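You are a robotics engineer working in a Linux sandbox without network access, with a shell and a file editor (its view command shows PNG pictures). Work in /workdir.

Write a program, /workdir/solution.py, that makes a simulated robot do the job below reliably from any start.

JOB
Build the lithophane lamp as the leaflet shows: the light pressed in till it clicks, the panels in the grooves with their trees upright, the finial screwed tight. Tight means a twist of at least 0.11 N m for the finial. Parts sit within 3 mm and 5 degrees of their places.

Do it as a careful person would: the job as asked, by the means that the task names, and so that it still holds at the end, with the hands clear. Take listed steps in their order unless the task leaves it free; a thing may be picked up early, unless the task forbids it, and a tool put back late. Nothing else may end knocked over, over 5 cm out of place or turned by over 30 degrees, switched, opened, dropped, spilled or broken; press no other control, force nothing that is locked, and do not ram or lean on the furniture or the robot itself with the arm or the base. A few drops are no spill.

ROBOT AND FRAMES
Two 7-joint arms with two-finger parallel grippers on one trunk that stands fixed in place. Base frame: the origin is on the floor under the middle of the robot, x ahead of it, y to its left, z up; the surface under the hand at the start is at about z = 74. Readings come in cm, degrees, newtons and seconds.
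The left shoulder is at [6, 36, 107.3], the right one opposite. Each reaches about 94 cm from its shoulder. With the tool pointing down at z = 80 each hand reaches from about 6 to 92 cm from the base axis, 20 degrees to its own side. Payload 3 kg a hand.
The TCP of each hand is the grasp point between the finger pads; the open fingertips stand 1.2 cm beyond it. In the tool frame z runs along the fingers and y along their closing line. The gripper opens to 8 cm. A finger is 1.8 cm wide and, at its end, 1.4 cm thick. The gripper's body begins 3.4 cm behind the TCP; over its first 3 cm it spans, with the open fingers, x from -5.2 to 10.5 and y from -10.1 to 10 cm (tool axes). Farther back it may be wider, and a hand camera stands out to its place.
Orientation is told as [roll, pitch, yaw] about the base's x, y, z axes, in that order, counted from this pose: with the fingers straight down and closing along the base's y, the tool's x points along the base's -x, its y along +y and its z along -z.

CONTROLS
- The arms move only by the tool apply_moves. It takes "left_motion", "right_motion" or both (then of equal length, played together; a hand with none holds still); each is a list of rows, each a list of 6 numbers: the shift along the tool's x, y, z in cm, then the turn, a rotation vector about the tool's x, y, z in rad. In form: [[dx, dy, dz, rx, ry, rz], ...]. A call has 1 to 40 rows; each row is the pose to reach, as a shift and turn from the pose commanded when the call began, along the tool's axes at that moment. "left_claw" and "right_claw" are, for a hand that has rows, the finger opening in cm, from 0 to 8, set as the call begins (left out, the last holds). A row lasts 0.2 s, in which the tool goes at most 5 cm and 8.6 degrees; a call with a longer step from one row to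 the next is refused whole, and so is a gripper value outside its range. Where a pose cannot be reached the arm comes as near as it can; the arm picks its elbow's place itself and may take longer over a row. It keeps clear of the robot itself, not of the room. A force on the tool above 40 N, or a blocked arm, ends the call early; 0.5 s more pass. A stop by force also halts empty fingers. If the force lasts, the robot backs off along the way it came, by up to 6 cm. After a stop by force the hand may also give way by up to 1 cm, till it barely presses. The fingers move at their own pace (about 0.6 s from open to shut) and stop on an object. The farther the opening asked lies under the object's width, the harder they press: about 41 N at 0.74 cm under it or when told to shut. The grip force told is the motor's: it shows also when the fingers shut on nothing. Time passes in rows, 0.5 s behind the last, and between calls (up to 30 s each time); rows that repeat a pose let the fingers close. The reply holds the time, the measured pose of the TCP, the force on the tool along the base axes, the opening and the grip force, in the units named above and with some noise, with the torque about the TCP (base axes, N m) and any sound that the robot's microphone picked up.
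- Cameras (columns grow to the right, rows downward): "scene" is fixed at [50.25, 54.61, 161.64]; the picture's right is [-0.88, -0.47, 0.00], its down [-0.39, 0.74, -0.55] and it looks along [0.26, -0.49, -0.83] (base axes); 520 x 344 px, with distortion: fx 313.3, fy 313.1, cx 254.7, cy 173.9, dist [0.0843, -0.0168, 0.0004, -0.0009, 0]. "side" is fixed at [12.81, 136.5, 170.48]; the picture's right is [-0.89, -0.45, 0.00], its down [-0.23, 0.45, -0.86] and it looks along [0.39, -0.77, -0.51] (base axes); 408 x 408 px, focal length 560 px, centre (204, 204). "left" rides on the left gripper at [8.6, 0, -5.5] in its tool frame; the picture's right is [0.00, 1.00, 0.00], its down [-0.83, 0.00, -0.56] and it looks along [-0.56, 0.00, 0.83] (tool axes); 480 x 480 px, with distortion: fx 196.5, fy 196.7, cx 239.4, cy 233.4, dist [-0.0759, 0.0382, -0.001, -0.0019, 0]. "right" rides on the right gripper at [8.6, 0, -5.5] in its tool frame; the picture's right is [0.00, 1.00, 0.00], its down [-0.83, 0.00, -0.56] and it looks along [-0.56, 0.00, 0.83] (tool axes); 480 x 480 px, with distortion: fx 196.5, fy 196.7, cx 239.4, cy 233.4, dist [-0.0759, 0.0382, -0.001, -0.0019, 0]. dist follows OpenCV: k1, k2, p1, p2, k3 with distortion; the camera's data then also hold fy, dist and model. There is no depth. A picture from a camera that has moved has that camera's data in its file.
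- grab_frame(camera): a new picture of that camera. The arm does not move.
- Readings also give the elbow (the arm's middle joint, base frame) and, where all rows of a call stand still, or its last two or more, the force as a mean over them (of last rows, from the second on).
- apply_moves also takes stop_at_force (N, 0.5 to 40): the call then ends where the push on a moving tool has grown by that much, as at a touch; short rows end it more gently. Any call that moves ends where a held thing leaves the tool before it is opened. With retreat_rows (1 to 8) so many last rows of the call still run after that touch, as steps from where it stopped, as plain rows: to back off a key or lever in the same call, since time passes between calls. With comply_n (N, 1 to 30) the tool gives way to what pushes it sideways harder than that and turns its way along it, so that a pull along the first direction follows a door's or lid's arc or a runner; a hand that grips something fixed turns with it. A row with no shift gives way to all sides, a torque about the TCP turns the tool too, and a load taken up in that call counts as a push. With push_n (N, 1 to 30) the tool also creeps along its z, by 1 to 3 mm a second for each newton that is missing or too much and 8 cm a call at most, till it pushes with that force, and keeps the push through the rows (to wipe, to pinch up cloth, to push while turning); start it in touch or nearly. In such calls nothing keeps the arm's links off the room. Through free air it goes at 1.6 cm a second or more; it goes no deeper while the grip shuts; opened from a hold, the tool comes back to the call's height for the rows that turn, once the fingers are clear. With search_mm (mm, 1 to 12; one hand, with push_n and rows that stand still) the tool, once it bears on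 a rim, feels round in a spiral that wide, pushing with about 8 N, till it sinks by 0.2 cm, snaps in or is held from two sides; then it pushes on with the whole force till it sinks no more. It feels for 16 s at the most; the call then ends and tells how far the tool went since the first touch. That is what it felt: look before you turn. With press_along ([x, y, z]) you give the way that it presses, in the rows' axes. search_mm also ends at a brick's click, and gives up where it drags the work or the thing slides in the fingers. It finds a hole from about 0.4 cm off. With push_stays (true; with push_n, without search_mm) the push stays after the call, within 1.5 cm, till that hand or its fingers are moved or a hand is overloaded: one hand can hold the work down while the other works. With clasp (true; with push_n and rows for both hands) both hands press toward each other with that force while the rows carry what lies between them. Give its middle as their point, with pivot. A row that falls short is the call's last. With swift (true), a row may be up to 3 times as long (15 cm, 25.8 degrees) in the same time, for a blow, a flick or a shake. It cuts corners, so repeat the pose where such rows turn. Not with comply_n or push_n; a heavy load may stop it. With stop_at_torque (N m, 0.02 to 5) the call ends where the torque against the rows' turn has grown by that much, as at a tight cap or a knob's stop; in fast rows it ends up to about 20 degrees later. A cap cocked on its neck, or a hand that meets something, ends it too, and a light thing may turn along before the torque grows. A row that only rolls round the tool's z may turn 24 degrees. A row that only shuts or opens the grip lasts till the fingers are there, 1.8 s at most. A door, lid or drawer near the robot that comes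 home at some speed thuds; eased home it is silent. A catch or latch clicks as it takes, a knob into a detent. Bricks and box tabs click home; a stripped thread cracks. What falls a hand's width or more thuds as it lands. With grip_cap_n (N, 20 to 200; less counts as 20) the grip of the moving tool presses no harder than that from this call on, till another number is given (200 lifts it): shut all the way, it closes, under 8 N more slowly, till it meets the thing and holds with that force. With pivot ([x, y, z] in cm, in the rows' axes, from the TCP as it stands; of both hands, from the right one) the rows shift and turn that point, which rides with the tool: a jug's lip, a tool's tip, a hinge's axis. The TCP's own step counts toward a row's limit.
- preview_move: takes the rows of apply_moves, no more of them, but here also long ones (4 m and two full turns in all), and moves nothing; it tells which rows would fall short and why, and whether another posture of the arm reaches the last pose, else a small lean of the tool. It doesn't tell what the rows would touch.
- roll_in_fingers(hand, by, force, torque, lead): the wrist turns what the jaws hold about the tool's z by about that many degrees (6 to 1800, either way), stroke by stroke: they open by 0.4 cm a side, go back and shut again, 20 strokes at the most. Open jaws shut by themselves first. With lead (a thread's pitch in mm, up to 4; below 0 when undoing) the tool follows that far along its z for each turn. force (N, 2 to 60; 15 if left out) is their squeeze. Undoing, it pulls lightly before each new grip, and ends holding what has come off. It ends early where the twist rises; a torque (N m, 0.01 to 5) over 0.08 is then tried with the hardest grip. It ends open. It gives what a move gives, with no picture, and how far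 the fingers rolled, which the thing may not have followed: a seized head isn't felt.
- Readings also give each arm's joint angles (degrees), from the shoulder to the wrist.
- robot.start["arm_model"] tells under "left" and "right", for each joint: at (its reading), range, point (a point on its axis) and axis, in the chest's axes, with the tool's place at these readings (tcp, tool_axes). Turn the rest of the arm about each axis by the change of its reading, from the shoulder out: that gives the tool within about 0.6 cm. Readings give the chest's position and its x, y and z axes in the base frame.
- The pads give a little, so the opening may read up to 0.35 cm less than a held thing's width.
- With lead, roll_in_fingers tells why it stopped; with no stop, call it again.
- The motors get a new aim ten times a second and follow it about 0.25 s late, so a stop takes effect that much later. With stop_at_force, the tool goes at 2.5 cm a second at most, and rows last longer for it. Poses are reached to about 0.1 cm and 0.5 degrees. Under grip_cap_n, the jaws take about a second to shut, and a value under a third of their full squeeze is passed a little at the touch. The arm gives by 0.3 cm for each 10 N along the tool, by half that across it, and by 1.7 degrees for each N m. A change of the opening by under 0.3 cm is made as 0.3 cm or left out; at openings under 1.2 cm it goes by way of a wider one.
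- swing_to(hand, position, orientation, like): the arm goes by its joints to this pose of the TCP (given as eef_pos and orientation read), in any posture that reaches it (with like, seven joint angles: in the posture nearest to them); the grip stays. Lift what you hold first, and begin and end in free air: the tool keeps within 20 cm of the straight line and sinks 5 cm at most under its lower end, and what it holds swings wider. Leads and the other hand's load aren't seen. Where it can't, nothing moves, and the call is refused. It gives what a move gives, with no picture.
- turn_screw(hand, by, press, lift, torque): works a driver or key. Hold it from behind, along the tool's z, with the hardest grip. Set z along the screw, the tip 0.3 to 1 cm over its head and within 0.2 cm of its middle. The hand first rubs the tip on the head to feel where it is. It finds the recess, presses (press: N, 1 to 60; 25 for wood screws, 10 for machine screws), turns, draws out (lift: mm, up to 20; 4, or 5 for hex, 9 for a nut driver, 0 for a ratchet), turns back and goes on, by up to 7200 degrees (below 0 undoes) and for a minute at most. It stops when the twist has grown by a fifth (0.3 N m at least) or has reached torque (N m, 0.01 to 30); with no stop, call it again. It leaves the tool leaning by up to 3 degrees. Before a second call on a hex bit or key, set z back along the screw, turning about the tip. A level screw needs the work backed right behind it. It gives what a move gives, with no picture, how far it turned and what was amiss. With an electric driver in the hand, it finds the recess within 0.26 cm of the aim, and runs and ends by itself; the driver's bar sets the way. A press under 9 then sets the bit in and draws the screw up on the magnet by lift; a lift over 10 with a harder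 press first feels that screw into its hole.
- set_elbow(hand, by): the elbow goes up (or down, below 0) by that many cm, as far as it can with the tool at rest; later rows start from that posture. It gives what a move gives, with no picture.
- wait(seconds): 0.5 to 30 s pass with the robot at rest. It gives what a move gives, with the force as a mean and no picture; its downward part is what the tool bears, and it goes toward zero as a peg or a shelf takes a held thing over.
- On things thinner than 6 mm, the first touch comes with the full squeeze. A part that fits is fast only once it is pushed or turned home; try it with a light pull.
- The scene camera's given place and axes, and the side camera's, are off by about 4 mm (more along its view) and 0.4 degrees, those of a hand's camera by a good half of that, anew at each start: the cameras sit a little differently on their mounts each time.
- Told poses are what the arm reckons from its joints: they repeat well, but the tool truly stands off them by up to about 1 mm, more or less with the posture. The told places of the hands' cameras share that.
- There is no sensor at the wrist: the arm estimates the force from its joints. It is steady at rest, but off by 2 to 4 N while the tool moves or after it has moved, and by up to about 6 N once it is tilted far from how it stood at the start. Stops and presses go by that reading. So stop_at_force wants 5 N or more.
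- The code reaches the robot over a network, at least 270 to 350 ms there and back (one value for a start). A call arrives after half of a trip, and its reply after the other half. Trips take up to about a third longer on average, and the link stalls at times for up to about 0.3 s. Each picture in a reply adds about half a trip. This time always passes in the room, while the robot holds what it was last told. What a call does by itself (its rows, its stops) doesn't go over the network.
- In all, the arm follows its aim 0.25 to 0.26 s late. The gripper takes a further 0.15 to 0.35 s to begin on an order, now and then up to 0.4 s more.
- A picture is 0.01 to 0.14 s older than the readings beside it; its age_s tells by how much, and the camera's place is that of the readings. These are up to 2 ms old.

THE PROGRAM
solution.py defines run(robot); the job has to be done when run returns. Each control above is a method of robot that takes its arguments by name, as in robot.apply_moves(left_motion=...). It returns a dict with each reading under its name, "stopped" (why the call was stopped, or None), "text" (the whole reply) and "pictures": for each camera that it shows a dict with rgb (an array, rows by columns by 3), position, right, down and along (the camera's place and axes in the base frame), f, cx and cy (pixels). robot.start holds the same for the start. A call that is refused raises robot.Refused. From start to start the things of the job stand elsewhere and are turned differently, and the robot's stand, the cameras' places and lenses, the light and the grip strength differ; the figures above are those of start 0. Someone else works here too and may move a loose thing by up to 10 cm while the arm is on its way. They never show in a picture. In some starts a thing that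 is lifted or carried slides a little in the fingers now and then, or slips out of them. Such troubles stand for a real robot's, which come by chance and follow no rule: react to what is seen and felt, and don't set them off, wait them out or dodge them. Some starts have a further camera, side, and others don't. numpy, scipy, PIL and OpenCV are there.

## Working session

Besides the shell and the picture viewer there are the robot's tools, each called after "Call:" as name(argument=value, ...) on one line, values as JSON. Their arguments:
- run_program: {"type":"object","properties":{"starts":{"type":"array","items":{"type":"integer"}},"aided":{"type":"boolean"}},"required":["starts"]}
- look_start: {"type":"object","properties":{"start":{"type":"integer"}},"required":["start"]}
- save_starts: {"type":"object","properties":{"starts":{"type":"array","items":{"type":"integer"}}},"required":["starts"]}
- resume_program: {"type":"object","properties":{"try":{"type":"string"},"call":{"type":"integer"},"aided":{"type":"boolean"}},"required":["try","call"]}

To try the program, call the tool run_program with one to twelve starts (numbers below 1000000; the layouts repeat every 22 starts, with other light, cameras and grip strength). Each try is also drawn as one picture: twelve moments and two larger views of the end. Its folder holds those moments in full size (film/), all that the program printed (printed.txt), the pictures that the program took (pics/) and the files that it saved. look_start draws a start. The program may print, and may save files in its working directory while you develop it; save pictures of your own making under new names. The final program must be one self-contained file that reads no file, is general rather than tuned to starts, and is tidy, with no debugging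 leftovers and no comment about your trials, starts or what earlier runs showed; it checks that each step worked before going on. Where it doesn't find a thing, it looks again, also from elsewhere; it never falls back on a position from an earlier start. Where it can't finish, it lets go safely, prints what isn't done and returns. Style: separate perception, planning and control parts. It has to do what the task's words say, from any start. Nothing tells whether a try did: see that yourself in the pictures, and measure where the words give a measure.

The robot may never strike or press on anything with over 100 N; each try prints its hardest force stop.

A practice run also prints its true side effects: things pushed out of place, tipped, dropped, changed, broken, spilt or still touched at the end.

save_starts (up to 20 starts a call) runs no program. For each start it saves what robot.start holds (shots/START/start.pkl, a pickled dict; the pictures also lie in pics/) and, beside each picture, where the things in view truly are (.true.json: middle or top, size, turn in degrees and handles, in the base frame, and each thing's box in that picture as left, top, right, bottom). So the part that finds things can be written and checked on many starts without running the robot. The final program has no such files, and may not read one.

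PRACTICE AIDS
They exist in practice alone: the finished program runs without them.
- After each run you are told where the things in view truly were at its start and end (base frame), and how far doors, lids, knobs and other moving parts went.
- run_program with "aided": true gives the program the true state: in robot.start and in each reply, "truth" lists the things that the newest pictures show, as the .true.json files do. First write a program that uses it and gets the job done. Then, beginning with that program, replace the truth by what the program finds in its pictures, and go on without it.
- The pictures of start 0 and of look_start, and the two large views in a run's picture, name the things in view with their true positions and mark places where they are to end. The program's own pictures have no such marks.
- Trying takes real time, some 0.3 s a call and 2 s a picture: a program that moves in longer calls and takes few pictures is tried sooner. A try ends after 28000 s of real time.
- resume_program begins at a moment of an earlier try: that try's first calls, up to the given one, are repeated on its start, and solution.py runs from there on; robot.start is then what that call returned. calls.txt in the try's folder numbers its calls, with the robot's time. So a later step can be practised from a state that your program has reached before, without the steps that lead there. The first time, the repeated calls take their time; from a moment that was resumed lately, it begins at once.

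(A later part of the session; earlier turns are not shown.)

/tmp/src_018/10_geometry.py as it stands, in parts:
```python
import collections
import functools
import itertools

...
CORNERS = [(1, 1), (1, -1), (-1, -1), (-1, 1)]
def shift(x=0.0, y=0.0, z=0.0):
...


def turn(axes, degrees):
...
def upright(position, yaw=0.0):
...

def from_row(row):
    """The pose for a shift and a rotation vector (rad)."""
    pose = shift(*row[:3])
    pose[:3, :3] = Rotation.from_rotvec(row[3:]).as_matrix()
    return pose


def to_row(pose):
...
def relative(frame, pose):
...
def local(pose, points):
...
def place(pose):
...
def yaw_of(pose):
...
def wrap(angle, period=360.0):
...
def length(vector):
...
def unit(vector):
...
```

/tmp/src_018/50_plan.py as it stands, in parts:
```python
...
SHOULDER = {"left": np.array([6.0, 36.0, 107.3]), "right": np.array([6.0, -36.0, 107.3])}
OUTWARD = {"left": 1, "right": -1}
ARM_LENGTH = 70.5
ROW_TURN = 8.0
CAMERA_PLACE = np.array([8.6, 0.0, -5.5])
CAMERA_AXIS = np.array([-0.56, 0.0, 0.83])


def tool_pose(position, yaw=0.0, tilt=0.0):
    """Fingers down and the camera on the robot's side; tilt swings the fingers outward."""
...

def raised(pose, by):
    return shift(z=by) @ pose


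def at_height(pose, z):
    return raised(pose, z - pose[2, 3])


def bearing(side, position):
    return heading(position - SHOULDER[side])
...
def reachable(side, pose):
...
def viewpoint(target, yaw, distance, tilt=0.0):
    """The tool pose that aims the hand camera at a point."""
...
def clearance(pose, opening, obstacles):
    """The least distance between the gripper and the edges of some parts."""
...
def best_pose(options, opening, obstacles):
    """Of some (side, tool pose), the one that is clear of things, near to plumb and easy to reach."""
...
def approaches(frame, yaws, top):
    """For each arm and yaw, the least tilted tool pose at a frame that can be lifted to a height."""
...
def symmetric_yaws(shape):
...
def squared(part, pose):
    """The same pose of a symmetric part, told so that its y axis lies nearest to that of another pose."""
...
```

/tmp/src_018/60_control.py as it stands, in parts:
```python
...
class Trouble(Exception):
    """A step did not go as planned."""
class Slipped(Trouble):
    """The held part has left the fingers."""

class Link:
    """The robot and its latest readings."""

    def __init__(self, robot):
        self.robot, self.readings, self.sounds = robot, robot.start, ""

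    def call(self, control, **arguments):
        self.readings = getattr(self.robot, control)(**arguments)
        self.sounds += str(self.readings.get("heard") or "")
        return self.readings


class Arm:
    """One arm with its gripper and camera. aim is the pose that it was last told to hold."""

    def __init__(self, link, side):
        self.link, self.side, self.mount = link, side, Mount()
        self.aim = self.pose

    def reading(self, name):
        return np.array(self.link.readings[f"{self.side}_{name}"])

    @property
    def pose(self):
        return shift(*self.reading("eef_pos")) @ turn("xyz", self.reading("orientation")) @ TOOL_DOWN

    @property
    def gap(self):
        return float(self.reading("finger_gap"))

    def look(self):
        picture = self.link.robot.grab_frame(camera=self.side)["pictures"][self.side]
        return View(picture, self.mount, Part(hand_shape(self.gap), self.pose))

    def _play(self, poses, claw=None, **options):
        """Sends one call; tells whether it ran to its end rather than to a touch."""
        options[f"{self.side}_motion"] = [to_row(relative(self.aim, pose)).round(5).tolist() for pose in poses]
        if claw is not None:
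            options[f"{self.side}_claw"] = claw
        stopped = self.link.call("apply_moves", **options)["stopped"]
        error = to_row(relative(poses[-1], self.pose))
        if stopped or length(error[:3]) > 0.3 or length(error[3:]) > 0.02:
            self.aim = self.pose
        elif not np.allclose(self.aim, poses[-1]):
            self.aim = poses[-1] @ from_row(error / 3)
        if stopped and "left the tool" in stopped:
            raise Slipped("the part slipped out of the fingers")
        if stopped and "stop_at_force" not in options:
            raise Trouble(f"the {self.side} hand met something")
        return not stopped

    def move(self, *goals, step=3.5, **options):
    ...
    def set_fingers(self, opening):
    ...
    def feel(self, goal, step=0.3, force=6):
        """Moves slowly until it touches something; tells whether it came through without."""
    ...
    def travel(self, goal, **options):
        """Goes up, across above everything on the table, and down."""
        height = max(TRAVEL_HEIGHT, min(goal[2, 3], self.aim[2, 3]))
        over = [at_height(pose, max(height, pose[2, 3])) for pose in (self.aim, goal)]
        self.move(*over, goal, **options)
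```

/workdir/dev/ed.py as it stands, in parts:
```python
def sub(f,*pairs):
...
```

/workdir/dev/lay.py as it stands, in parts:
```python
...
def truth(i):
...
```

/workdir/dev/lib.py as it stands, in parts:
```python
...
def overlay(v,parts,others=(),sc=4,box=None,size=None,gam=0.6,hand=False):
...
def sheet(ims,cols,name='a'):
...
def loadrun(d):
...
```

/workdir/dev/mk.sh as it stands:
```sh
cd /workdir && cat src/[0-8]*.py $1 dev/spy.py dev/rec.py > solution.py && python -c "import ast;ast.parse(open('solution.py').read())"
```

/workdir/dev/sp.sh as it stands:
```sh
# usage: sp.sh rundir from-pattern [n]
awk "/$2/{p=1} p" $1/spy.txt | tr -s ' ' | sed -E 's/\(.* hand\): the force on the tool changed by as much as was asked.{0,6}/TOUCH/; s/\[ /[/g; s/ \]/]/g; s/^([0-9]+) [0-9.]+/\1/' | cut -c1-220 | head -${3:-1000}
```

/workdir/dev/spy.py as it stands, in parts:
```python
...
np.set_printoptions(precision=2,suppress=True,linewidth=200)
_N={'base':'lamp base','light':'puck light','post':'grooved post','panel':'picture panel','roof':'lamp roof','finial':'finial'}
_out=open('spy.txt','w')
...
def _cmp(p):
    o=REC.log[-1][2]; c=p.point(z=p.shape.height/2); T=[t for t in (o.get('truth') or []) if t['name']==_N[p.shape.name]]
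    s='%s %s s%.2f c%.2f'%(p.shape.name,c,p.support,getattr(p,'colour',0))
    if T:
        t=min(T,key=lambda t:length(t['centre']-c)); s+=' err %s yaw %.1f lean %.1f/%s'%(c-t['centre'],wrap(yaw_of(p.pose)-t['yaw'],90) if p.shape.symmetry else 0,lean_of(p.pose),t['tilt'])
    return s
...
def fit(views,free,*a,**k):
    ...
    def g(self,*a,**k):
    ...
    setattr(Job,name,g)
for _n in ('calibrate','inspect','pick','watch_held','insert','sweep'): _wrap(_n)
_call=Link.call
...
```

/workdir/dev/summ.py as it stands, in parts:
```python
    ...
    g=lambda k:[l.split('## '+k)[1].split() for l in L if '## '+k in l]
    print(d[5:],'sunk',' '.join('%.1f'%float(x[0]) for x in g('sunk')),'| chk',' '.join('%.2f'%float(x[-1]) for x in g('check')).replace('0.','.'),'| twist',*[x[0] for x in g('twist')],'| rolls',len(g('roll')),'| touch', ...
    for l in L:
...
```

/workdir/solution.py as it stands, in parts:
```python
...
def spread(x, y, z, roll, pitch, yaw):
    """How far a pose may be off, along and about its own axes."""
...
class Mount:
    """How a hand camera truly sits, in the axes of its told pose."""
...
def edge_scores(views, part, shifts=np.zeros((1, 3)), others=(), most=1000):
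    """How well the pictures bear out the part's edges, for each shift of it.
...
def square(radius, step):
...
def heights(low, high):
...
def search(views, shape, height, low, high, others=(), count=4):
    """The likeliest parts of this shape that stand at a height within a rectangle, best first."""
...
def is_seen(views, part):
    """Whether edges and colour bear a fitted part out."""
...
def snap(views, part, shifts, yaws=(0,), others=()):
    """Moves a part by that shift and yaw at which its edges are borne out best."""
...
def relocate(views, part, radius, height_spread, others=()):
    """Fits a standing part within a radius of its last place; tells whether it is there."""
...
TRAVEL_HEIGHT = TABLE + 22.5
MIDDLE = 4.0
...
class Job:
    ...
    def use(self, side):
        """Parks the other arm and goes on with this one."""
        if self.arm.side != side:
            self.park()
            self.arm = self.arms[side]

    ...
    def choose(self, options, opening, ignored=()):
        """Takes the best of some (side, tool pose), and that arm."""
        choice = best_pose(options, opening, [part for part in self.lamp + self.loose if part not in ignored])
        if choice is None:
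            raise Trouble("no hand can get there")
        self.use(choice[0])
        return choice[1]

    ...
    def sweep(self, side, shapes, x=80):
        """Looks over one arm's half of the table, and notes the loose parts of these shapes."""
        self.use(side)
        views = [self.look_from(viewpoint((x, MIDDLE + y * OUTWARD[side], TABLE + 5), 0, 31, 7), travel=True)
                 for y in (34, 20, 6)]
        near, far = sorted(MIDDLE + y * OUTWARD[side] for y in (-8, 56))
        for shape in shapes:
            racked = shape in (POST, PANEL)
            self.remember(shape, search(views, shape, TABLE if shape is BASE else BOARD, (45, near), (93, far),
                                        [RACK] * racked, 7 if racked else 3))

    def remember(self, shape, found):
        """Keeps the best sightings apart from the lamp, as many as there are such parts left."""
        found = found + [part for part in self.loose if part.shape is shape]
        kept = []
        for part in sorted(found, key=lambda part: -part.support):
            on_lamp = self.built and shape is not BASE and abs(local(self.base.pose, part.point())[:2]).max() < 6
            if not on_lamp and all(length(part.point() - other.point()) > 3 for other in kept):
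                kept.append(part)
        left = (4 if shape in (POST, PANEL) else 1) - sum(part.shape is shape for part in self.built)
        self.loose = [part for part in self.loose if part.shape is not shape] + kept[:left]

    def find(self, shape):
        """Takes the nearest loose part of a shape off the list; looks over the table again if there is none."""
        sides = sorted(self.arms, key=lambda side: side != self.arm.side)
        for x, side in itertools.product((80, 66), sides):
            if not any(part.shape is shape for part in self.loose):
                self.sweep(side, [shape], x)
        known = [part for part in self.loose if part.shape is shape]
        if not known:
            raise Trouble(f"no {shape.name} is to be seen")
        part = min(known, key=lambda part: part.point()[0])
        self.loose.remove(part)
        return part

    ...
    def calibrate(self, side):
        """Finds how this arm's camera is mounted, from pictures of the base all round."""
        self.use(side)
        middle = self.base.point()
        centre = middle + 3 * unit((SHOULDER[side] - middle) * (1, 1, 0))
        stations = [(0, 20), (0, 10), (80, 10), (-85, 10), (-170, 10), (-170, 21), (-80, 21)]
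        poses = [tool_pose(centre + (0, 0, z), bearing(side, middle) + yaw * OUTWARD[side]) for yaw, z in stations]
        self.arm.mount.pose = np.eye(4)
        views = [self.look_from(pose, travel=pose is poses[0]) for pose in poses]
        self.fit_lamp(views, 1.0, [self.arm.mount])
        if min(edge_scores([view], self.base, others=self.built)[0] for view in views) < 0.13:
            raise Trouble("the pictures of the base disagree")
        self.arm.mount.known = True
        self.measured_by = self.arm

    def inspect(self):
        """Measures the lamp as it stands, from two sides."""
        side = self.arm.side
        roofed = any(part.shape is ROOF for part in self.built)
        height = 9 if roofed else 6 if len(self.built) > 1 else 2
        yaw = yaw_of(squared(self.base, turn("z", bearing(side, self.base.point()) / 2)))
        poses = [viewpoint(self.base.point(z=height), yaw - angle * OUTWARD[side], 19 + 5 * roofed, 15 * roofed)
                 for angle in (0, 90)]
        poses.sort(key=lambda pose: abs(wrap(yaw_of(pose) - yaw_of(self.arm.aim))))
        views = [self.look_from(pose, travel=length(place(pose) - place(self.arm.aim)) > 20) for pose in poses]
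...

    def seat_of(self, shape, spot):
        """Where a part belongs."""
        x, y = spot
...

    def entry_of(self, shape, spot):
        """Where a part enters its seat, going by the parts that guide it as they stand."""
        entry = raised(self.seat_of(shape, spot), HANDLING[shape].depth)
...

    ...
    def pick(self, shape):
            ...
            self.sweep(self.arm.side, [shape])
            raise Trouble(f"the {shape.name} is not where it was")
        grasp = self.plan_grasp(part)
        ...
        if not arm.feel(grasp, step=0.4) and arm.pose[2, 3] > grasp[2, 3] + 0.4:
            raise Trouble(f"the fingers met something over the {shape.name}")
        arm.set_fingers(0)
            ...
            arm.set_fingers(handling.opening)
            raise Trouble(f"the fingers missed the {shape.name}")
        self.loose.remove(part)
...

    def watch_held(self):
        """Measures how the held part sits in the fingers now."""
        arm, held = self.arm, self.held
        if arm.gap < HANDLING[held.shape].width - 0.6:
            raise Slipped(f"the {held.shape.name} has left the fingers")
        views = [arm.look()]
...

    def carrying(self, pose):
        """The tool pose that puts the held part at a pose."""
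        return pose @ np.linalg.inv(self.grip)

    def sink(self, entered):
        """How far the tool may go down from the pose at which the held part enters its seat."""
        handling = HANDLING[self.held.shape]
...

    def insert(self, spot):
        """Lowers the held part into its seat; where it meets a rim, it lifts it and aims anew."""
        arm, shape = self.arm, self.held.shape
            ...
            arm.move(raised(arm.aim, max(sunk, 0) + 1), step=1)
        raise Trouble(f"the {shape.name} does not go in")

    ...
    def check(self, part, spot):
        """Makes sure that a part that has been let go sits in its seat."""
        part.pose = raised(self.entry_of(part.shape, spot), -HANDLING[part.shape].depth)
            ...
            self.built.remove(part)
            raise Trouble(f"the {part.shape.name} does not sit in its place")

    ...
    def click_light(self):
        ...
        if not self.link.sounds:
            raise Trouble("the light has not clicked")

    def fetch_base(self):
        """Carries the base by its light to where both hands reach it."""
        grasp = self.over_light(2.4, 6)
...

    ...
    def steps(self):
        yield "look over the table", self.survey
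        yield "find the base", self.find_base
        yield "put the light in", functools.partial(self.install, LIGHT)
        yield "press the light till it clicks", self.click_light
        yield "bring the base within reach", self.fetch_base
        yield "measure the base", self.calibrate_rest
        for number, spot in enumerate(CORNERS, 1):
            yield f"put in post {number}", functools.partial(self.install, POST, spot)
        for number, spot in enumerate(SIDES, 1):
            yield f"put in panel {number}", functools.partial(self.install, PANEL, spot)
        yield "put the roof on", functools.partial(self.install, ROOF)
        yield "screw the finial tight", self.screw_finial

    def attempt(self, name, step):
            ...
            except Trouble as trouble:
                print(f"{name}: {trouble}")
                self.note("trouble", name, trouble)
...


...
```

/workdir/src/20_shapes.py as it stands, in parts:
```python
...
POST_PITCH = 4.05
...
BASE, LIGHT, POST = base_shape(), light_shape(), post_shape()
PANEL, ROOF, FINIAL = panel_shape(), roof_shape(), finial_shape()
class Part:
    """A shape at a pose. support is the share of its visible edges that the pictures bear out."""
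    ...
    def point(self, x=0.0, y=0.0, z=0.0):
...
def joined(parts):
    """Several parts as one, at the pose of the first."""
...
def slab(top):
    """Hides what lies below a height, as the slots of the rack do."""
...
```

```bash
cd /workdir && cat >> src/20_shapes.py <<'E'
class Handling(typing.NamedTuple):
    grip: float  # height of the TCP over the part's foot
    opening: float  # of the fingers on their way to the part
    width: float  # of the part between the fingers
    seat: float  # height of the seated part's foot over that of the base
    depth: float  # from where the part enters its seat down to where it sits
    enough: float  # how far it has to be in before it is let go
    rim: float  # height over the base's foot that the fingertips stay above


HANDLING = {LIGHT: Handling(2.0, 6.5, 4.5, 1.2, 0.6, -0.3, 2.4),
            POST: Handling(8.8, 4.0, 1.8, 1.2, 1.2, 0.6, 2.4),
            PANEL: Handling(7.5, 8.0, 7.1, 2.4, 8.8, 3.5, 11.2),
            ROOF: Handling(3.7, 5.0, 2.6, 10.5, 0.7, 0.4, 11.2),
            FINIAL: Handling(1.45, 4.5, 2.45, 14.3, 0.9, -0.3, 14.3)}
TABLE = 74.0
BOARD = TABLE + 0.6
RACK = slab(TABLE + 2.4)


E
sed -i 's/^import collections$//; s/^import itertools$/import itertools\nimport typing/' src/10_geometry.py && sed -i '1{/^$/d}' src/10_geometry.py
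cat > src/45_lamp.py <<'E'
class Lamp:
    """The base and what has been built onto it."""

    def __init__(self, base):
        self.base, self.built = base, []

    @property
    def parts(self):
        return [self.base, *self.built]

    def count(self, shape):
        return sum(part.shape is shape for part in self.parts)

    def move_to(self, pose):
        for part in self.built:
            part.pose = pose @ relative(self.base.pose, part.pose)
        self.base.pose = pose

    def track(self, views, radius, others=(), mounts=()):
        """Fits the lamp near its last place, and with it any camera mounts; tells whether it is there."""
        whole = joined(self.parts)
        if radius > 2:
            snap(views, whole, square(radius, 0.3), range(-45, 46, 4), others)
            radius = 1
        snap(views[:2], whole, square(radius, 0.1), np.arange(-8 * radius, 8 * radius + 1, 2), others)
        free = {mount: spread(0.2, 0.2, 0.35, 0.25, 0.25, 0.25) for mount in mounts}
        fit(views, {whole: spread(0.5, 0.5, 0.05, 0.1, 0.1, 3), **free}, others, 14 if mounts else 0)
        if min(edge_scores([view], whole, others=others)[0] for view in views) < 0.125:
            return False
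        self.move_to(whole.pose)
        return True

    def refine(self, views):
        """Fits each built part within the play of its seat."""
        fit(views, {part: spread(0.1, 0.1, 0.1, 0.7, 0.7, 2 if part.shape.symmetry else 0) for part in self.built},
            [self.base])

    def seat_of(self, shape, spot):
        """Where a part belongs."""
        x, y = spot
        return self.base.pose @ upright((x * POST_PITCH, y * POST_PITCH, HANDLING[shape].seat), 90 * (y != 0))

    def entry_of(self, shape, spot):
        """Where a part enters its seat, going by the parts that guide it as they stand."""
        entry = raised(self.seat_of(shape, spot), HANDLING[shape].depth)
        kind, count = {PANEL: (POST, 2), ROOF: (POST, 4), FINIAL: (ROOF, 1)}.get(shape, (None, 0))
        tops = sorted((part.point(z=kind.height) for part in self.built if part.shape is kind),
                      key=lambda top: length(top - place(entry)))
        if tops:
            entry[:2, 3] = np.mean(tops[:count], axis=0)[:2]
        return entry


E
cat > src/70_job.py <<'E'
# --------------------------------------------------------------------------------------
# The job
# --------------------------------------------------------------------------------------

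SIDES = [(1, 0), (0, 1), (0, -1), (-1, 0)]
TIGHT = 0.11


class Job:
    def __init__(self, robot):
        self.link = Link(robot)
        self.arms = {side: Arm(self.link, side) for side in SHOULDER}
        self.arm = self.arms["left"]
        self.lamp = None
        self.loose = []
        self.held = self.grip = self.origin = None

    @property
    def things(self):
        return self.loose + (self.lamp.parts if self.lamp else [])

    def note(self, *a):
        pass

    # ---- moving about ----

    def use(self, side):
        """Parks the other arm and goes on with this one."""
        if self.arm.side != side:
            self.park()
            self.arm = self.arms[side]

    def park(self):
        self.arm.travel(tool_pose((50, MIDDLE + 35 * OUTWARD[self.arm.side], TABLE + 28)))

    def choose(self, options, opening, ignored=()):
        """Takes the best of some (side, tool pose), and that arm."""
        choice = best_pose(options, opening, [part for part in self.things if part not in ignored])
        if choice is None:
            raise Trouble("no hand can get there")
        self.use(choice[0])
        return choice[1]

    def look_from(self, pose, travel=False):
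        arm, claw = self.arm, None if self.held else 8
        while clearance(pose, 8, self.things) < 1.5:
            pose = raised(pose, 1)
        if travel:
            arm.travel(pose, claw=claw)
        else:
            top = max(pose[2, 3], arm.aim[2, 3])
            arm.move(at_height(arm.aim, top))
            arm.move(at_height(pose, top), pose, claw=claw)
        return arm.look()

    # ---- finding the loose parts ----

    def sweep(self, side, shapes, x=80):
        """Looks over one arm's half of the table, and notes the loose parts of these shapes."""
        self.use(side)
        views = [self.look_from(viewpoint((x, MIDDLE + y * OUTWARD[side], TABLE + 5), 0, 31, 7), travel=True)
                 for y in (34, 20, 6)]
        near, far = sorted(MIDDLE + y * OUTWARD[side] for y in (-8, 56))
        for shape in shapes:
            racked = shape in (POST, PANEL)
            self.remember(shape, search(views, shape, TABLE if shape is BASE else BOARD, (45, near), (93, far),
                                        [RACK] * racked, 7 if racked else 3))

    def remember(self, shape, found):
        """Keeps the best sightings apart from the lamp, as many as there are such parts left."""
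        found = found + [part for part in self.loose if part.shape is shape]
        kept = []
        for part in sorted(found, key=lambda part: -part.support):
            on_lamp = self.lamp and abs(local(self.lamp.base.pose, part.point())[:2]).max() < 6
            if not on_lamp and all(length(part.point() - other.point()) > 3 for other in kept):
                kept.append(part)
        left = (4 if shape in (POST, PANEL) else 1) - (self.lamp.count(shape) if self.lamp else 0)
        self.loose = [part for part in self.loose if part.shape is not shape] + kept[:left]

    def find(self, shape):
        """Takes the nearest loose part of a shape off the list; looks over the table again if there is none."""
        sides = sorted(self.arms, key=lambda side: side != self.arm.side)
        for x, side in itertools.product((80, 66), sides):
            if not any(part.shape is shape for part in self.loose):
                self.sweep(side, [shape], x)
        known = [part for part in self.loose if part.shape is shape]
        if not known:
            raise Trouble(f"no {shape.name} is to be seen")
        part = min(known, key=lambda part: part.point()[0])
        self.loose.remove(part)
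        return part

    # ---- measuring the lamp ----

    def track_lamp(self, views, radius, mounts=()):
        if not self.lamp.track(views, radius, [self.held] if self.held else [], mounts):
            raise LampMoved("the lamp is not where it was")

    def search_lamp(self):
        """Looks for the lamp from above, all round its last place."""
        for x in (0, -8, 8):
            views = [self.look_from(viewpoint(self.lamp.base.point() + (x, y, 5), 0, 31, 7), travel=True)
                     for y in (-7, 7)]
            if self.lamp.track(views, 13):
                return

    def calibrate(self, side):
        """Finds how this arm's camera is mounted, from pictures of the base all round."""
        self.use(side)
        middle = self.lamp.base.point()
        centre = middle + 3 * unit((SHOULDER[side] - middle) * (1, 1, 0))
        stations = [(0, 20), (0, 10), (80, 10), (-85, 10), (-170, 10), (-170, 21), (-80, 21)]
        poses = [tool_pose(centre + (0, 0, z), bearing(side, middle) + yaw * OUTWARD[side]) for yaw, z in stations]
        self.arm.mount = mount = Mount()
        try:
            self.track_lamp([self.look_from(pose, travel=pose is poses[0]) for pose in poses], 1.0, [mount])
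            mount.known = True
        finally:
            self.arm.mount = mount if mount.known else Mount()

    def inspect(self, others=()):
        """Measures the lamp as it stands, from two sides."""
        side, lamp = self.arm.side, self.lamp
        roofed = lamp.count(ROOF)
        height = 9 if roofed else 6 if lamp.count(POST) else 2
        yaw = yaw_of(squared(lamp.base, turn("z", bearing(side, lamp.base.point()) / 2)))
        poses = [viewpoint(lamp.base.point(z=height), yaw - angle * OUTWARD[side], 19 + 5 * roofed, 15 * roofed)
                 for angle in (0, 90)]
        poses.sort(key=lambda pose: abs(wrap(yaw_of(pose) - yaw_of(self.arm.aim))))
        views = [self.look_from(pose, travel=length(place(pose) - place(self.arm.aim)) > 20) for pose in poses]
        self.track_lamp(views, 1.5)
        return views

    # ---- handling a part ----

    def plan_grasp(self, part):
        handling = HANDLING[part.shape]
        options = approaches(part.pose @ shift(z=handling.grip), symmetric_yaws(part.shape), TRAVEL_HEIGHT)
        return self.choose(options, handling.opening)

    def pick(self, shape):
        handling, part = HANDLING[shape], self.find(shape)
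        hover = raised(self.plan_grasp(part), 4)
        swing = upright(place(hover), -40 * OUTWARD[self.arm.side]) @ shift(*-place(hover))
        views = [self.look_from(raised(swing @ hover @ shift(4), 3), travel=True), self.look_from(hover)]
        hiding = self.loose + [RACK] * (shape in (POST, PANEL))
        if not relocate(views, part, 1.5, 0.3, hiding) or edge_scores(views[1:], part, others=hiding)[0] < 0.15:
            self.sweep(self.arm.side, [shape])
            raise Trouble(f"the {shape.name} is not where it was")
        grasp = self.plan_grasp(part)
        arm = self.arm
        if length(to_row(relative(arm.aim, raised(grasp, 4))) * (1, 1, 0, 5, 5, 5)) > 2.5:
            arm.travel(raised(grasp, 4))
        self.loose.append(part)
        arm.move(raised(grasp, 3), claw=handling.opening)
        if not arm.feel(grasp, step=0.4) and arm.pose[2, 3] > grasp[2, 3] + 0.4:
            raise Trouble(f"the fingers met something over the {shape.name}")
        arm.set_fingers(0)
        if abs(arm.gap - handling.width) > 0.4:
            arm.set_fingers(handling.opening)
            raise Trouble(f"the fingers missed the {shape.name}")
        self.loose.remove(part)
        self.held, self.origin = part, squared(part, arm.pose)
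        self.grip = relative(arm.pose, self.origin)
        self.grip[1, 3] = 0
        arm.move(raised(grasp, 3), step=1)
        arm.move(at_height(grasp, TRAVEL_HEIGHT), step=2)

    def watch_held(self):
        """Measures how the held part sits in the fingers now."""
        arm, held = self.arm, self.held
        if arm.gap < HANDLING[held.shape].width - 0.6:
            raise Slipped(f"the {held.shape.name} has left the fingers")
        views = [arm.look()]
        held.pose = arm.pose @ self.grip
        snap(views, held, heights(-1.5, 0.4), others=self.lamp.parts)
        fit(views, {held: spread(0.06, 0.05, 0.2, 0.4, 0.5, 1 if held.shape.symmetry else 0)}, self.lamp.parts)
        if is_seen(views, held):
            self.grip = relative(arm.pose, held.pose)
        held.pose = arm.pose @ self.grip
        return views

    def carrying(self, pose):
        """The tool pose that puts the held part at a pose."""
        return pose @ np.linalg.inv(self.grip)

    def sink(self, entered):
        """How far the tool may go down from the pose at which the held part enters its seat."""
        handling = HANDLING[self.held.shape]
        lowest = self.lamp.base.point(z=handling.rim)[2] + 1.35 + 0.9 * abs(entered[2, 0])
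        return min(handling.depth - 0.05, entered[2, 3] - lowest)

    def insert(self, spot):
        """Lowers the held part into its seat; where it meets a rim, it lifts it and aims anew."""
        arm, lamp, shape = self.arm, self.lamp, self.held.shape
        ways = [self.carrying(lamp.entry_of(shape, spot) @ turn("z", yaw)) for yaw in symmetric_yaws(shape)]
        lowest = self.choose([(arm.side, raised(pose, -self.sink(pose))) for pose in ways if reachable(arm.side, pose)],
                             0, lamp.parts if shape in (LIGHT, FINIAL) else ())
        facing = lowest @ self.grip
        arm.travel(at_height(lowest, ways[0][2, 3] + 2.2))
        for nudge in [(0, 0), (0, 0), (0.12, 0), (-0.12, 0), (0, 0.12), (0, -0.12)]:
            self.track_lamp(self.watch_held(), 0.5)
            entry = Part(shape, lamp.entry_of(shape, spot) @ shift(*nudge))
            entered = self.carrying(squared(entry, facing))
            arm.feel(raised(entered, 0.5), step=0.4)
            self.note("aim", entry)
            sink = self.sink(entered)
            if arm.feel(raised(entered, -min(sink, 1.5)), step=0.15) and sink > 1.5:
                arm.feel(raised(entered, -sink), step=0.4)
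            self.track_lamp(self.watch_held(), 0.3)
            sunk = entry.point()[2] - self.held.point()[2]
            self.note("sunk", sunk)
            if sunk > HANDLING[shape].enough:
                return
            arm.move(raised(arm.aim, max(sunk, 0) + 1), step=1)
        raise Trouble(f"the {shape.name} does not go in")

    def release(self):
        part, self.held = self.held, None
        self.arm.set_fingers(HANDLING[part.shape].opening)
        return part

    def put_back(self):
        """Sets the held part down where it was taken."""
        home = self.carrying(self.origin)
        self.arm.travel(raised(home, 4))
        self.arm.feel(home)
        self.release()

    def check(self, part, spot):
        """Makes sure that a part that has been let go sits in its seat."""
        lamp = self.lamp
        part.pose = raised(lamp.entry_of(part.shape, spot), -HANDLING[part.shape].depth)
        lamp.built.append(part)
        try:
            views = self.inspect()
        except LampMoved:
            self.search_lamp()
            views = self.inspect()
        lamp.refine(views)
        snap(views, part, heights(-0.2, HANDLING[part.shape].depth + 0.3), others=lamp.parts)
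        error = length(part.point() - place(lamp.seat_of(part.shape, spot)))
        self.note("check", part, error)
        if not is_seen(views, part) or error > 0.4:
            lamp.built.remove(part)
            self.loose.append(part)
            raise Trouble(f"the {part.shape.name} does not sit in its place")

    # ---- the steps ----

    def survey(self):
        for side in ("right", "left"):
            self.sweep(side, (BASE, LIGHT, POST, PANEL, ROOF, FINIAL))

    def find_base(self):
        self.lamp = None
        self.lamp = Lamp(self.find(BASE))
        self.calibrate(min(SHOULDER, key=lambda side: length(SHOULDER[side] - self.lamp.base.point())))

    def install(self, shape, spot=(0, 0)):
        if not self.held:
            self.pick(shape)
        self.insert(spot)
        self.check(self.release(), spot)

    def over_light(self, height, opening):
        frame = upright(self.lamp.built[0].point(z=height))
        pose = self.choose(approaches(frame, symmetric_yaws(LIGHT), TABLE + 8), opening, self.lamp.parts)
        self.arm.move(at_height(pose, self.arm.aim[2, 3]), raised(pose, 2), claw=opening)
        self.arm.set_fingers(opening)
        self.track_lamp([self.arm.look()], 0.3)
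        return pose

    def click_light(self):
        touch = self.over_light(LIGHT.height + 1.2, 0)
        arm = self.arm
        arm.feel(raised(touch, 0.2))
        self.link.sounds = ""
        for depth in np.arange(0.3, 3, 0.25):
            arm.feel(raised(touch, -depth), step=0.07, force=25)
            if self.link.sounds or arm.force > 35:
                break
        self.note("click", self.link.sounds, depth, arm.reading("force"))
        arm.move(raised(touch, 2), step=0.5)
        if not self.link.sounds:
            raise Trouble("the light has not clicked")

    def fetch_base(self):
        """Carries the base by its light to where both hands reach it."""
        grasp = self.over_light(2.4, 6)
        arm, base = self.arm, self.lamp.base
        arm.feel(at_height(grasp, base.point(z=BASE.height)[2] + 1.25 + 0.9 * abs(grasp[2, 0])), step=0.2)
        arm.set_fingers(0)
        start = arm.pose
        grip = relative(start, base.pose)
        spot = max((np.array([56, MIDDLE + y, TABLE]) for y in (0, -6, 6)),
                   key=lambda spot: min([15] + [length(part.point() - spot) for part in self.loose]))
        goal = upright(spot, 90 * round(yaw_of(base.pose) / 90)) @ np.linalg.inv(grip)
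        try:
            arm.move(raised(start, 1.5), step=0.5)
            arm.move(shift(-np.clip(start[0, 3] - spot[0], 0, 10)) @ raised(start, 1.5), raised(goal, 1.5), step=1.5)
            arm.feel(goal, step=0.2)
        finally:
            self.lamp.move_to(upright((*place(arm.pose @ grip)[:2], TABLE), yaw_of(arm.pose @ grip)))
            arm.set_fingers(6)
            self.inspect()

    def calibrate_rest(self):
        for side, arm in self.arms.items():
            if not arm.mount.known:
                self.calibrate(side)

    def start_finial(self):
        if not self.held:
            self.pick(FINIAL)
        self.insert((0, 0))
        finial, self.held = self.held, None
        self.arm.roll(360, 1.45 * TIGHT)
        self.watch_finial(finial)
        self.lamp.built.append(finial)

    def watch_finial(self, finial):
        """Measures the finial on its stud; tells how far it stands above its seat."""
        views = [self.arm.look()]
        lamp = Lamp(self.lamp.base)
        lamp.built = [*{*self.lamp.built, finial}]
        if not lamp.track(views, 1.5):
            raise LampMoved("the lamp is not where it was")
        snap(views, finial, heights(-0.8, 0.3))
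        fit(views, {finial: spread(0.1, 0.1, 0.2, 1, 1, 0)}, lamp.parts)
        if not is_seen(views, finial):
            raise Trouble("the finial is not on its stud")
        return local(lamp.seat_of(FINIAL, (0, 0)), finial.point())[2]

    def tighten_finial(self):
        arm, finial = self.arm, self.lamp.built[-1]
        yaw = bearing(arm.side, finial.point()) - 10 * OUTWARD[arm.side]

        def grasp():
            return tool_pose(finial.point(z=1.5), yaw)

        if length(place(grasp()) - place(arm.aim)) > 1.5:
            arm.travel(raised(grasp(), 2.5))
        for _ in range(10):
            arm.move(grasp(), step=1)
            resisted = arm.roll(540, 1.45 * TIGHT)
            gap = self.watch_finial(finial)
            self.note("roll", resisted, gap)
            if resisted and gap < 0.3:
                break
        else:
            raise Trouble("the finial does not run down its stud")
        for degrees in (6, 8, 12, 20, 30, 45):
            arm.move(grasp(), step=1)
            twist = arm.twist(degrees)
            self.note("twist", twist, self.watch_finial(finial))
            if twist > 1.3 * TIGHT:
                return
        raise Trouble("the finial does not get tight")

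    def review(self):
        """Looks the finished lamp over once more."""
        self.check(self.lamp.built.pop(), (0, 0))

    def steps(self):
        yield "look over the table", self.survey
        yield "find the base", self.find_base
        yield "put the light in", functools.partial(self.install, LIGHT)
        yield "press the light till it clicks", self.click_light
        yield "bring the base within reach", self.fetch_base
        yield "measure the base", self.calibrate_rest
        for number, spot in enumerate(CORNERS, 1):
            yield f"put in post {number}", functools.partial(self.install, POST, spot)
        for number, spot in enumerate(SIDES, 1):
            yield f"put in panel {number}", functools.partial(self.install, PANEL, spot)
        yield "put the roof on", functools.partial(self.install, ROOF)
        yield "start the finial on its stud", self.start_finial
        yield "screw the finial tight", self.tighten_finial
        yield "look the lamp over", self.review

    def recover(self, trouble):
        if isinstance(trouble, Slipped) and self.held:
            self.loose.append(Part(self.held.shape, self.origin))
            self.held = None
        if isinstance(trouble, LampMoved):
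            self.search_lamp()

    def attempt(self, name, step):
        last = None
        for _ in range(4):
            try:
                self.recover(last)
                step()
                return True
            except Trouble as trouble:
                print(f"{name}: {trouble}")
                self.note("trouble", name, trouble)
                last = trouble
        return False

    def finish(self):
        if self.held:
            self.put_back()
        self.park()


def run(robot):
    job = Job(robot)
    steps = list(job.steps())
    while steps and job.attempt(*steps[0]):
        del steps[0]
    job.attempt("clear the hands", job.finish)
    print("Not done: " + "; ".join(name for name, _ in steps) if steps else "The lamp is built.")
E
cat > /tmp/e2.py <<'E'
exec(open('/workdir/dev/ed.py').read())
sub('src/50_plan.py','ROW_TURN = 8.0\n','ROW_TURN = 8.0\nTRAVEL_HEIGHT = TABLE + 22.5\nMIDDLE = 4.0\n',
'''def raised(pose, by):
    return shift(z=by) @ pose


def at_height(pose, z):
    return raised(pose, z - pose[2, 3])


''','')
sub('src/10_geometry.py','def from_row(row):','''def raised(pose, by):
    return shift(z=by) @ pose


def at_height(pose, z):
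    return raised(pose, z - pose[2, 3])


def from_row(row):''')
sub('src/60_control.py','class Link:','''class LampMoved(Trouble):
    """The lamp does not stand where it was last seen."""


class Link:''',
'''        self.readings = getattr(self.robot, control)(**arguments)
''','''        try:
            self.readings = getattr(self.robot, control)(**arguments)
        except self.robot.Refused as refusal:
            raise Trouble(f"the robot refused: {refusal}") from refusal
''',
'    def look(self):','''    @property
    def force(self):
        return length(self.reading("force"))

    def look(self):''',
'if stopped or length(error[:3]) > 0.3 or length(error[3:]) > 0.02:\n            self.aim = self.pose\n',
'''if self.force > 8 and not stopped:
            self.aim = poses[-1]
        elif stopped or length(error[:3]) > 0.45 or length(error[3:]) > 0.02:
            self.aim = self.pose
''',
'''        self.move(*over, goal, **options)
''','''        self.move(*over, goal, **options)

    def roll(self, degrees, torque):
        """Screws what is between the fingers down; tells whether it came to resist."""
        reply = self.link.call("roll_in_fingers", hand=self.side, by=degrees, force=15, torque=torque, lead=1.25)
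        self.aim = self.pose
        return bool(reply["stopped"])

    def twist(self, degrees):
        """Turns what is between the fingers a little, lets go, and tells the twist that it held against."""
        self.set_fingers(0)
        self._play([self.aim @ turn("z", angle) for angle in np.linspace(0, degrees, 12)])
        self.link.call("wait", seconds=1)
        loaded = self.reading("torque")[2]
        self.set_fingers(4)
        self.link.call("wait", seconds=1)
        return loaded - self.reading("torque")[2]
''')
sub('dev/spy.py',"_N={'base':","_N={'lamp':'lamp base','base':","'sweep')","'sweep','search_lamp')","c=p.point(z=p.shape.height/2)","c=p.point(z=(p.shape.height or 2.4)/2)")
sub('dev/summ.py',"'| rolls'","'| click',*[x[1] for x in g('click')],'| rolls'")
E
python /tmp/e2.py && sh dev/mk.sh && python -m pyflakes solution.py 2>&1 | head
```

```text
python3.13: No module named pyflakes
```

Call:
run_program(starts=[5,10], aided=true)

```text
start 5: the program ran to its end; ended at 751 s after 334 calls; force stops 0; side effects: none; picture: runs/019_start5/film.png
truly, at the start (base frame, cm): lamp base middle [78.0, 6.9, 75.2], turned -93.0 degrees; grooved post middle [76.5, -19.6, 79.6], turned -83.0 degrees; picture panel middle [72.8, -9.4, 78.6], turned -83.0 degrees; grooved post middle [84.9, -18.5, 79.6], turned -83.0 degrees; picture panel middle [77.2, -8.9, 78.6], turned -83.0 degrees; grooved post middle [77.5, -27.5, 79.6], turned -83.0 degrees; picture panel middle [81.5, -8.3, 78.6], turned -83.0 degrees; grooved post middle [85.9, -26.4, 79.6], turned -83.0 degrees; picture panel middle [85.9, -7.8, 78.6], turned -83.0 degrees; lamp roof middle [75.8, 41.6, 76.9], turned -76.0 degrees; puck light middle [83.8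, 28.1, 75.6], turned -76.0 degrees; finial middle [75.0, 26.0, 76.1], turned -76.0 degrees; lamp roof board middle [77.2, 35.8, 74.3], turned -76.0 degrees; lamp panel board middle [80.4, -17.0, 75.2], turned -83.0 degrees; orange t-shirt middle [81.1, -47.2, 77.6], its own corners (two of the hem, then the upper outer ends) [[81.5, -55.1, 74.5], [80.7, -47.9, 74.5], [90.9, -42.3, 74.5], [73.4, -52.7, 74.5]], the middle of its top edge [83.3, -38.8, 74.9], 21% lying open; laundry bin middle [82.0, -47.5, 78.2], turned 0.0 degrees
truly, at the end (base frame, cm): lamp base middle [55.9, 4.0, 75.2], turned -90.0 degrees; grooved post middle [52.0, 8.0, 80.2], turned 0.0 degrees; picture panel middle [56.0, 8.0, 80.4], turned 179.0 degrees; grooved post middle [60.0, -0.1, 80.2], turned -1.0 degrees; picture panel middle [52.0, 4.0, 80.4], turned -90.0 degrees; grooved post middle [60.0, 7.9, 80.2], turned 0.0 degrees; picture panel middle [60.0, 3.9, 80.4], turned -90.0 degrees; grooved post middle [52.0, 0.0, 80.2], turned -1.0 degrees; picture panel middle [86.0, -8.2, 79.4], turned -83.0 degrees; lamp roof middle [75.8, 41.6, 76.9], turned -76.0 degrees; puck light middle [55.9, 4.0, 76.2], turned -107.0 degrees; finial middle [75.0, 26.0, 76.1], turned -76.0 degrees; lamp roof board middle [77.2, 35.8, 74.3], turned -76.0 degrees; orange t-shirt middle [81.1, -47.2, 77.6], its own corners (two of the hem, then the upper outer ends) [[81.5, -55.1, 74.5], [80.7, -47.9, 74.5], [90.9, -42.3, 74.5], [73.4, -52.7, 74.5]], the middle of its top edge [83.3, -38.8, 74.9], 21% lying open; lamp panel board middle [80.4, -17.0, 75.2], turned -83.0 degrees; laundry bin middle [82.0, -47.5, 78.2], turned 0.0 degrees
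put in post 3: the part slipped out of the fingers
put in panel 4: the part slipped out of the fingers
put in panel 4: the panel is not where it was
put in panel 4: no hand can get there
put in panel 4: no hand can get there
Not done: put in panel 4; put the roof on; start the finial on its stud; screw the finial tight; look the lamp over

start 10: the program ran to its end; ended at 905 s after 354 calls; force stops 0; side effects: none; picture: runs/019_start10/film.png
truly, at the start (base frame, cm): lamp base middle [79.6, 11.5, 75.2], turned -98.0 degrees; grooved post middle [74.6, -18.0, 79.6], turned -94.0 degrees; picture panel middle [72.9, -7.4, 78.6], turned -94.0 degrees; grooved post middle [83.0, -18.6, 79.6], turned -94.0 degrees; picture panel middle [77.3, -7.7, 78.6], turned -94.0 degrees; grooved post middle [74.1, -26.0, 79.6], turned -94.0 degrees; picture panel middle [81.7, -7.9, 78.6], turned -94.0 degrees; grooved post middle [82.4, -26.5, 79.6], turned -94.0 degrees; picture panel middle [86.1, -8.2, 78.6], turned -94.0 degrees; lamp roof middle [83.1, 41.2, 76.9], turned -89.0 degrees; puck light middle [87.8, 26.3, 75.6], turned -89.0 degrees; finial middle [78.8, 26.1, 76.1], turned -89.0 degrees; lamp panel board middle [78.9, -16.3, 75.2], turned -94.0 degrees; orange t-shirt middle [81.1, -47.2, 77.6], its own corners (two of the hem, then the upper outer ends) [[81.6, -55.1, 74.5], [80.7, -47.9, 74.5], [90.9, -42.2, 74.5], [73.4, -52.6, 74.5]], the middle of its top edge [83.4, -38.8, 74.9], 21% lying open
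truly, at the end (base frame, cm): lamp base middle [56.1, 4.0, 75.2], turned -91.0 degrees; grooved post middle [60.2, 7.9, 80.2], turned -2.0 degrees; picture panel middle [56.2, 8.0, 80.4], turned -2.0 degrees; grooved post middle [52.0, 0.0, 80.2], turned -2.0 degrees; picture panel middle [52.1, 4.1, 80.4], turned -91.0 degrees; grooved post middle [52.1, 8.1, 80.2], turned -2.0 degrees; picture panel middle [60.1, 3.9, 80.4], turned -92.0 degrees; grooved post middle [60.0, -0.1, 80.2], turned -92.0 degrees; picture panel middle [55.9, 0.0, 80.4], turned -1.0 degrees; lamp roof middle [56.1, 4.0, 86.8], turned -92.0 degrees; puck light middle [56.1, 4.0, 76.3], turned -94.0 degrees; finial middle [56.1, 4.0, 89.9], turned -122.0 degrees; orange t-shirt middle [81.1, -47.2, 77.6], its own corners (two of the hem, then the upper outer ends) [[81.6, -55.1, 74.5], [80.7, -47.9, 74.5], [90.9, -42.2, 74.5], [73.4, -52.6, 74.5]], the middle of its top edge [83.4, -38.8, 74.9], 21% lying open; lamp panel board middle [78.9, -16.3, 75.2], turned -94.0 degrees; lamp roof board middle [83.2, 35.2, 74.3], turned -89.0 degrees; laundry bin middle [82.0, -47.5, 78.2], turned 0.0 degrees
The lamp is built.
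```

```bash
cd /workdir; python dev/summ.py runs/019_*; grep -h -A7 "left the tool" runs/019_start5/spy.txt | tr -s ' ' | cut -c1-170; sh dev/sp.sh runs/019_start10 "pick finial" 60 | grep "##"
```

```text
019_start10 sunk -0.1 1.2 1.1 1.2 1.4 6.8 6.2 6.0 5.8 0.6 0.2 | chk .13 .03 .03 .03 .02 .04 .04 .09 .05 .07 .06 | twist 0.18 | click 1.3 | rolls 4 | touch 2 reach 0 thud 0
      true: post4 0.08/1/0 panel4 0.14/1/0 roof1 0.05/1/0 light1 0.10/0/0 finial1 0.03/0/0
019_start5 sunk -0.0 1.1 1.2 1.1 1.2 6.1 6.7 6.0 | chk .28 .04 .05 .04 .08 .03 .02 .03 | twist | click 1.55 | rolls 0 | touch 2 reach 0 thud 0
      158 348.3 ## trouble put in post 3 the part slipped out of the fingers
      282 619.8 ## trouble put in panel 4 the part slipped out of the fingers
      293 639.9 ## trouble put in panel 4 the panel is not where it was
      313 691.9 ## trouble put in panel 4 no hand can get there
      333 742.6 ## trouble put in panel 4 no hand can get there
      true: post4 0.16/1/0 panel4 27.31/7/15 roof1 38.42/14/0 light1 0.00/0/0 finial1 27.17/0/0
158 348.3 ! [84.87, -18.5, 86.44] [-0.1, -0.5, 0.3] 4 (right hand): the held thing left the tool; the commanded pose is now the 
158 348.3 ## trouble put in post 3 the part slipped out of the fingers
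158 348.3 pick post
163 356.5 post [ 84.84 -18.39 79.62] s0.35 c0.00 err [0.04 0.11 0.02] yaw 0.3 lean 0.1/0
168 368.5 insert (-1, -1)
169 373.1 watch_held
170 373.1 post [59.96 -0.1 83.67] s0.36 c0.65 err [0.06 0. 0.07] yaw 0.0 lean 0.2/0
170 373.1 lamp [55.96 4.06 75.21] s0.28 c0.00 err [0.06 0.06 0.01] yaw -0.2 lean 0.2/0
--
282 619.8 ! [85.91, -7.7, 93.33] [-0.4, 0.5, 0.0] 5 (right hand): the held thing left the tool; the commanded pose is now the 
282 619.8 ## trouble put in panel 4 the part slipped out of the fingers
282 619.8 pick panel
287 627.8 panel [86.86 -8. 78.66] s0.04 c0.00 err [ 0.86 0.2 -0.74] yaw -6.8 lean 0.2/15
287 627.8 sweep right
293 639.9 panel [87.22 -8.37 78.6 ] s0.11 c0.00 err [ 1.22 -0.17 -0.8 ] yaw -20.4 lean 0.0/15
293 639.9 panel [ 82.72 -12.15 78.6 ] s0.07 c0.00 err [-3.28 -3.95 -0.8 ] yaw 1.5 lean 0.1/15
293 639.9 panel [ 86.33 -11.72 78.6 ] s0.08 c0.00 err [ 0.33 -3.52 -0.8 ] yaw -18.3 lean 0.0/15
320 ## aim finial [56.09 3.94 90.89] s0.00 c0.00 err [-0.01 -0.16 -0.41] yaw 0.0 lean 0.1/0
322 ## sunk 0.163
328 ## roll False 0.481
332 ## roll False 0.282
336 ## roll False 0.058
340 ## roll True 0.046
347 ## twist 0.18 0.007
353 ## check finial [56.1 3.92 89.97] s0.35 c0.63 err [-0. -0.08 0.07] yaw 0.0 lean 0.2/0 0.062
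```

```bash
cd /workdir && cat > /tmp/c6.py <<'E'
exec(open('/workdir/dev/lib.py').read())
V,M,log=loadrun('runs/019_start5')
I=[i for i,(n,k,o) in enumerate(log) if isinstance(o,dict) and 'left the tool' in (o.get('stopped') or '')]
ims=[]
for i in I:
    J=[j for j in V if j>i][:3]
    for j in J:
        v=V[j]; ims.append(overlay(v,[Part(FINIAL,shift(0,0,0))],box=(0,0,480,480),sc=1))
    print([(t['name'],t['centre'],t['yaw'],t['tilt']) for t in V[J[0]].truth if t['tilt']>1])
sheet(ims,3)
print(V[J[0]].truth[0])
E
python /tmp/c6.py
```

```text
Traceback (most recent call last):
  File "/tmp/c6.py", line 9, in <module>
    print([(t['name'],t['centre'],t['yaw'],t['tilt']) for t in V[J[0]].truth if t['tilt']>1])
                                                                                ~^^^^^^^^
KeyError: 'tilt'
```

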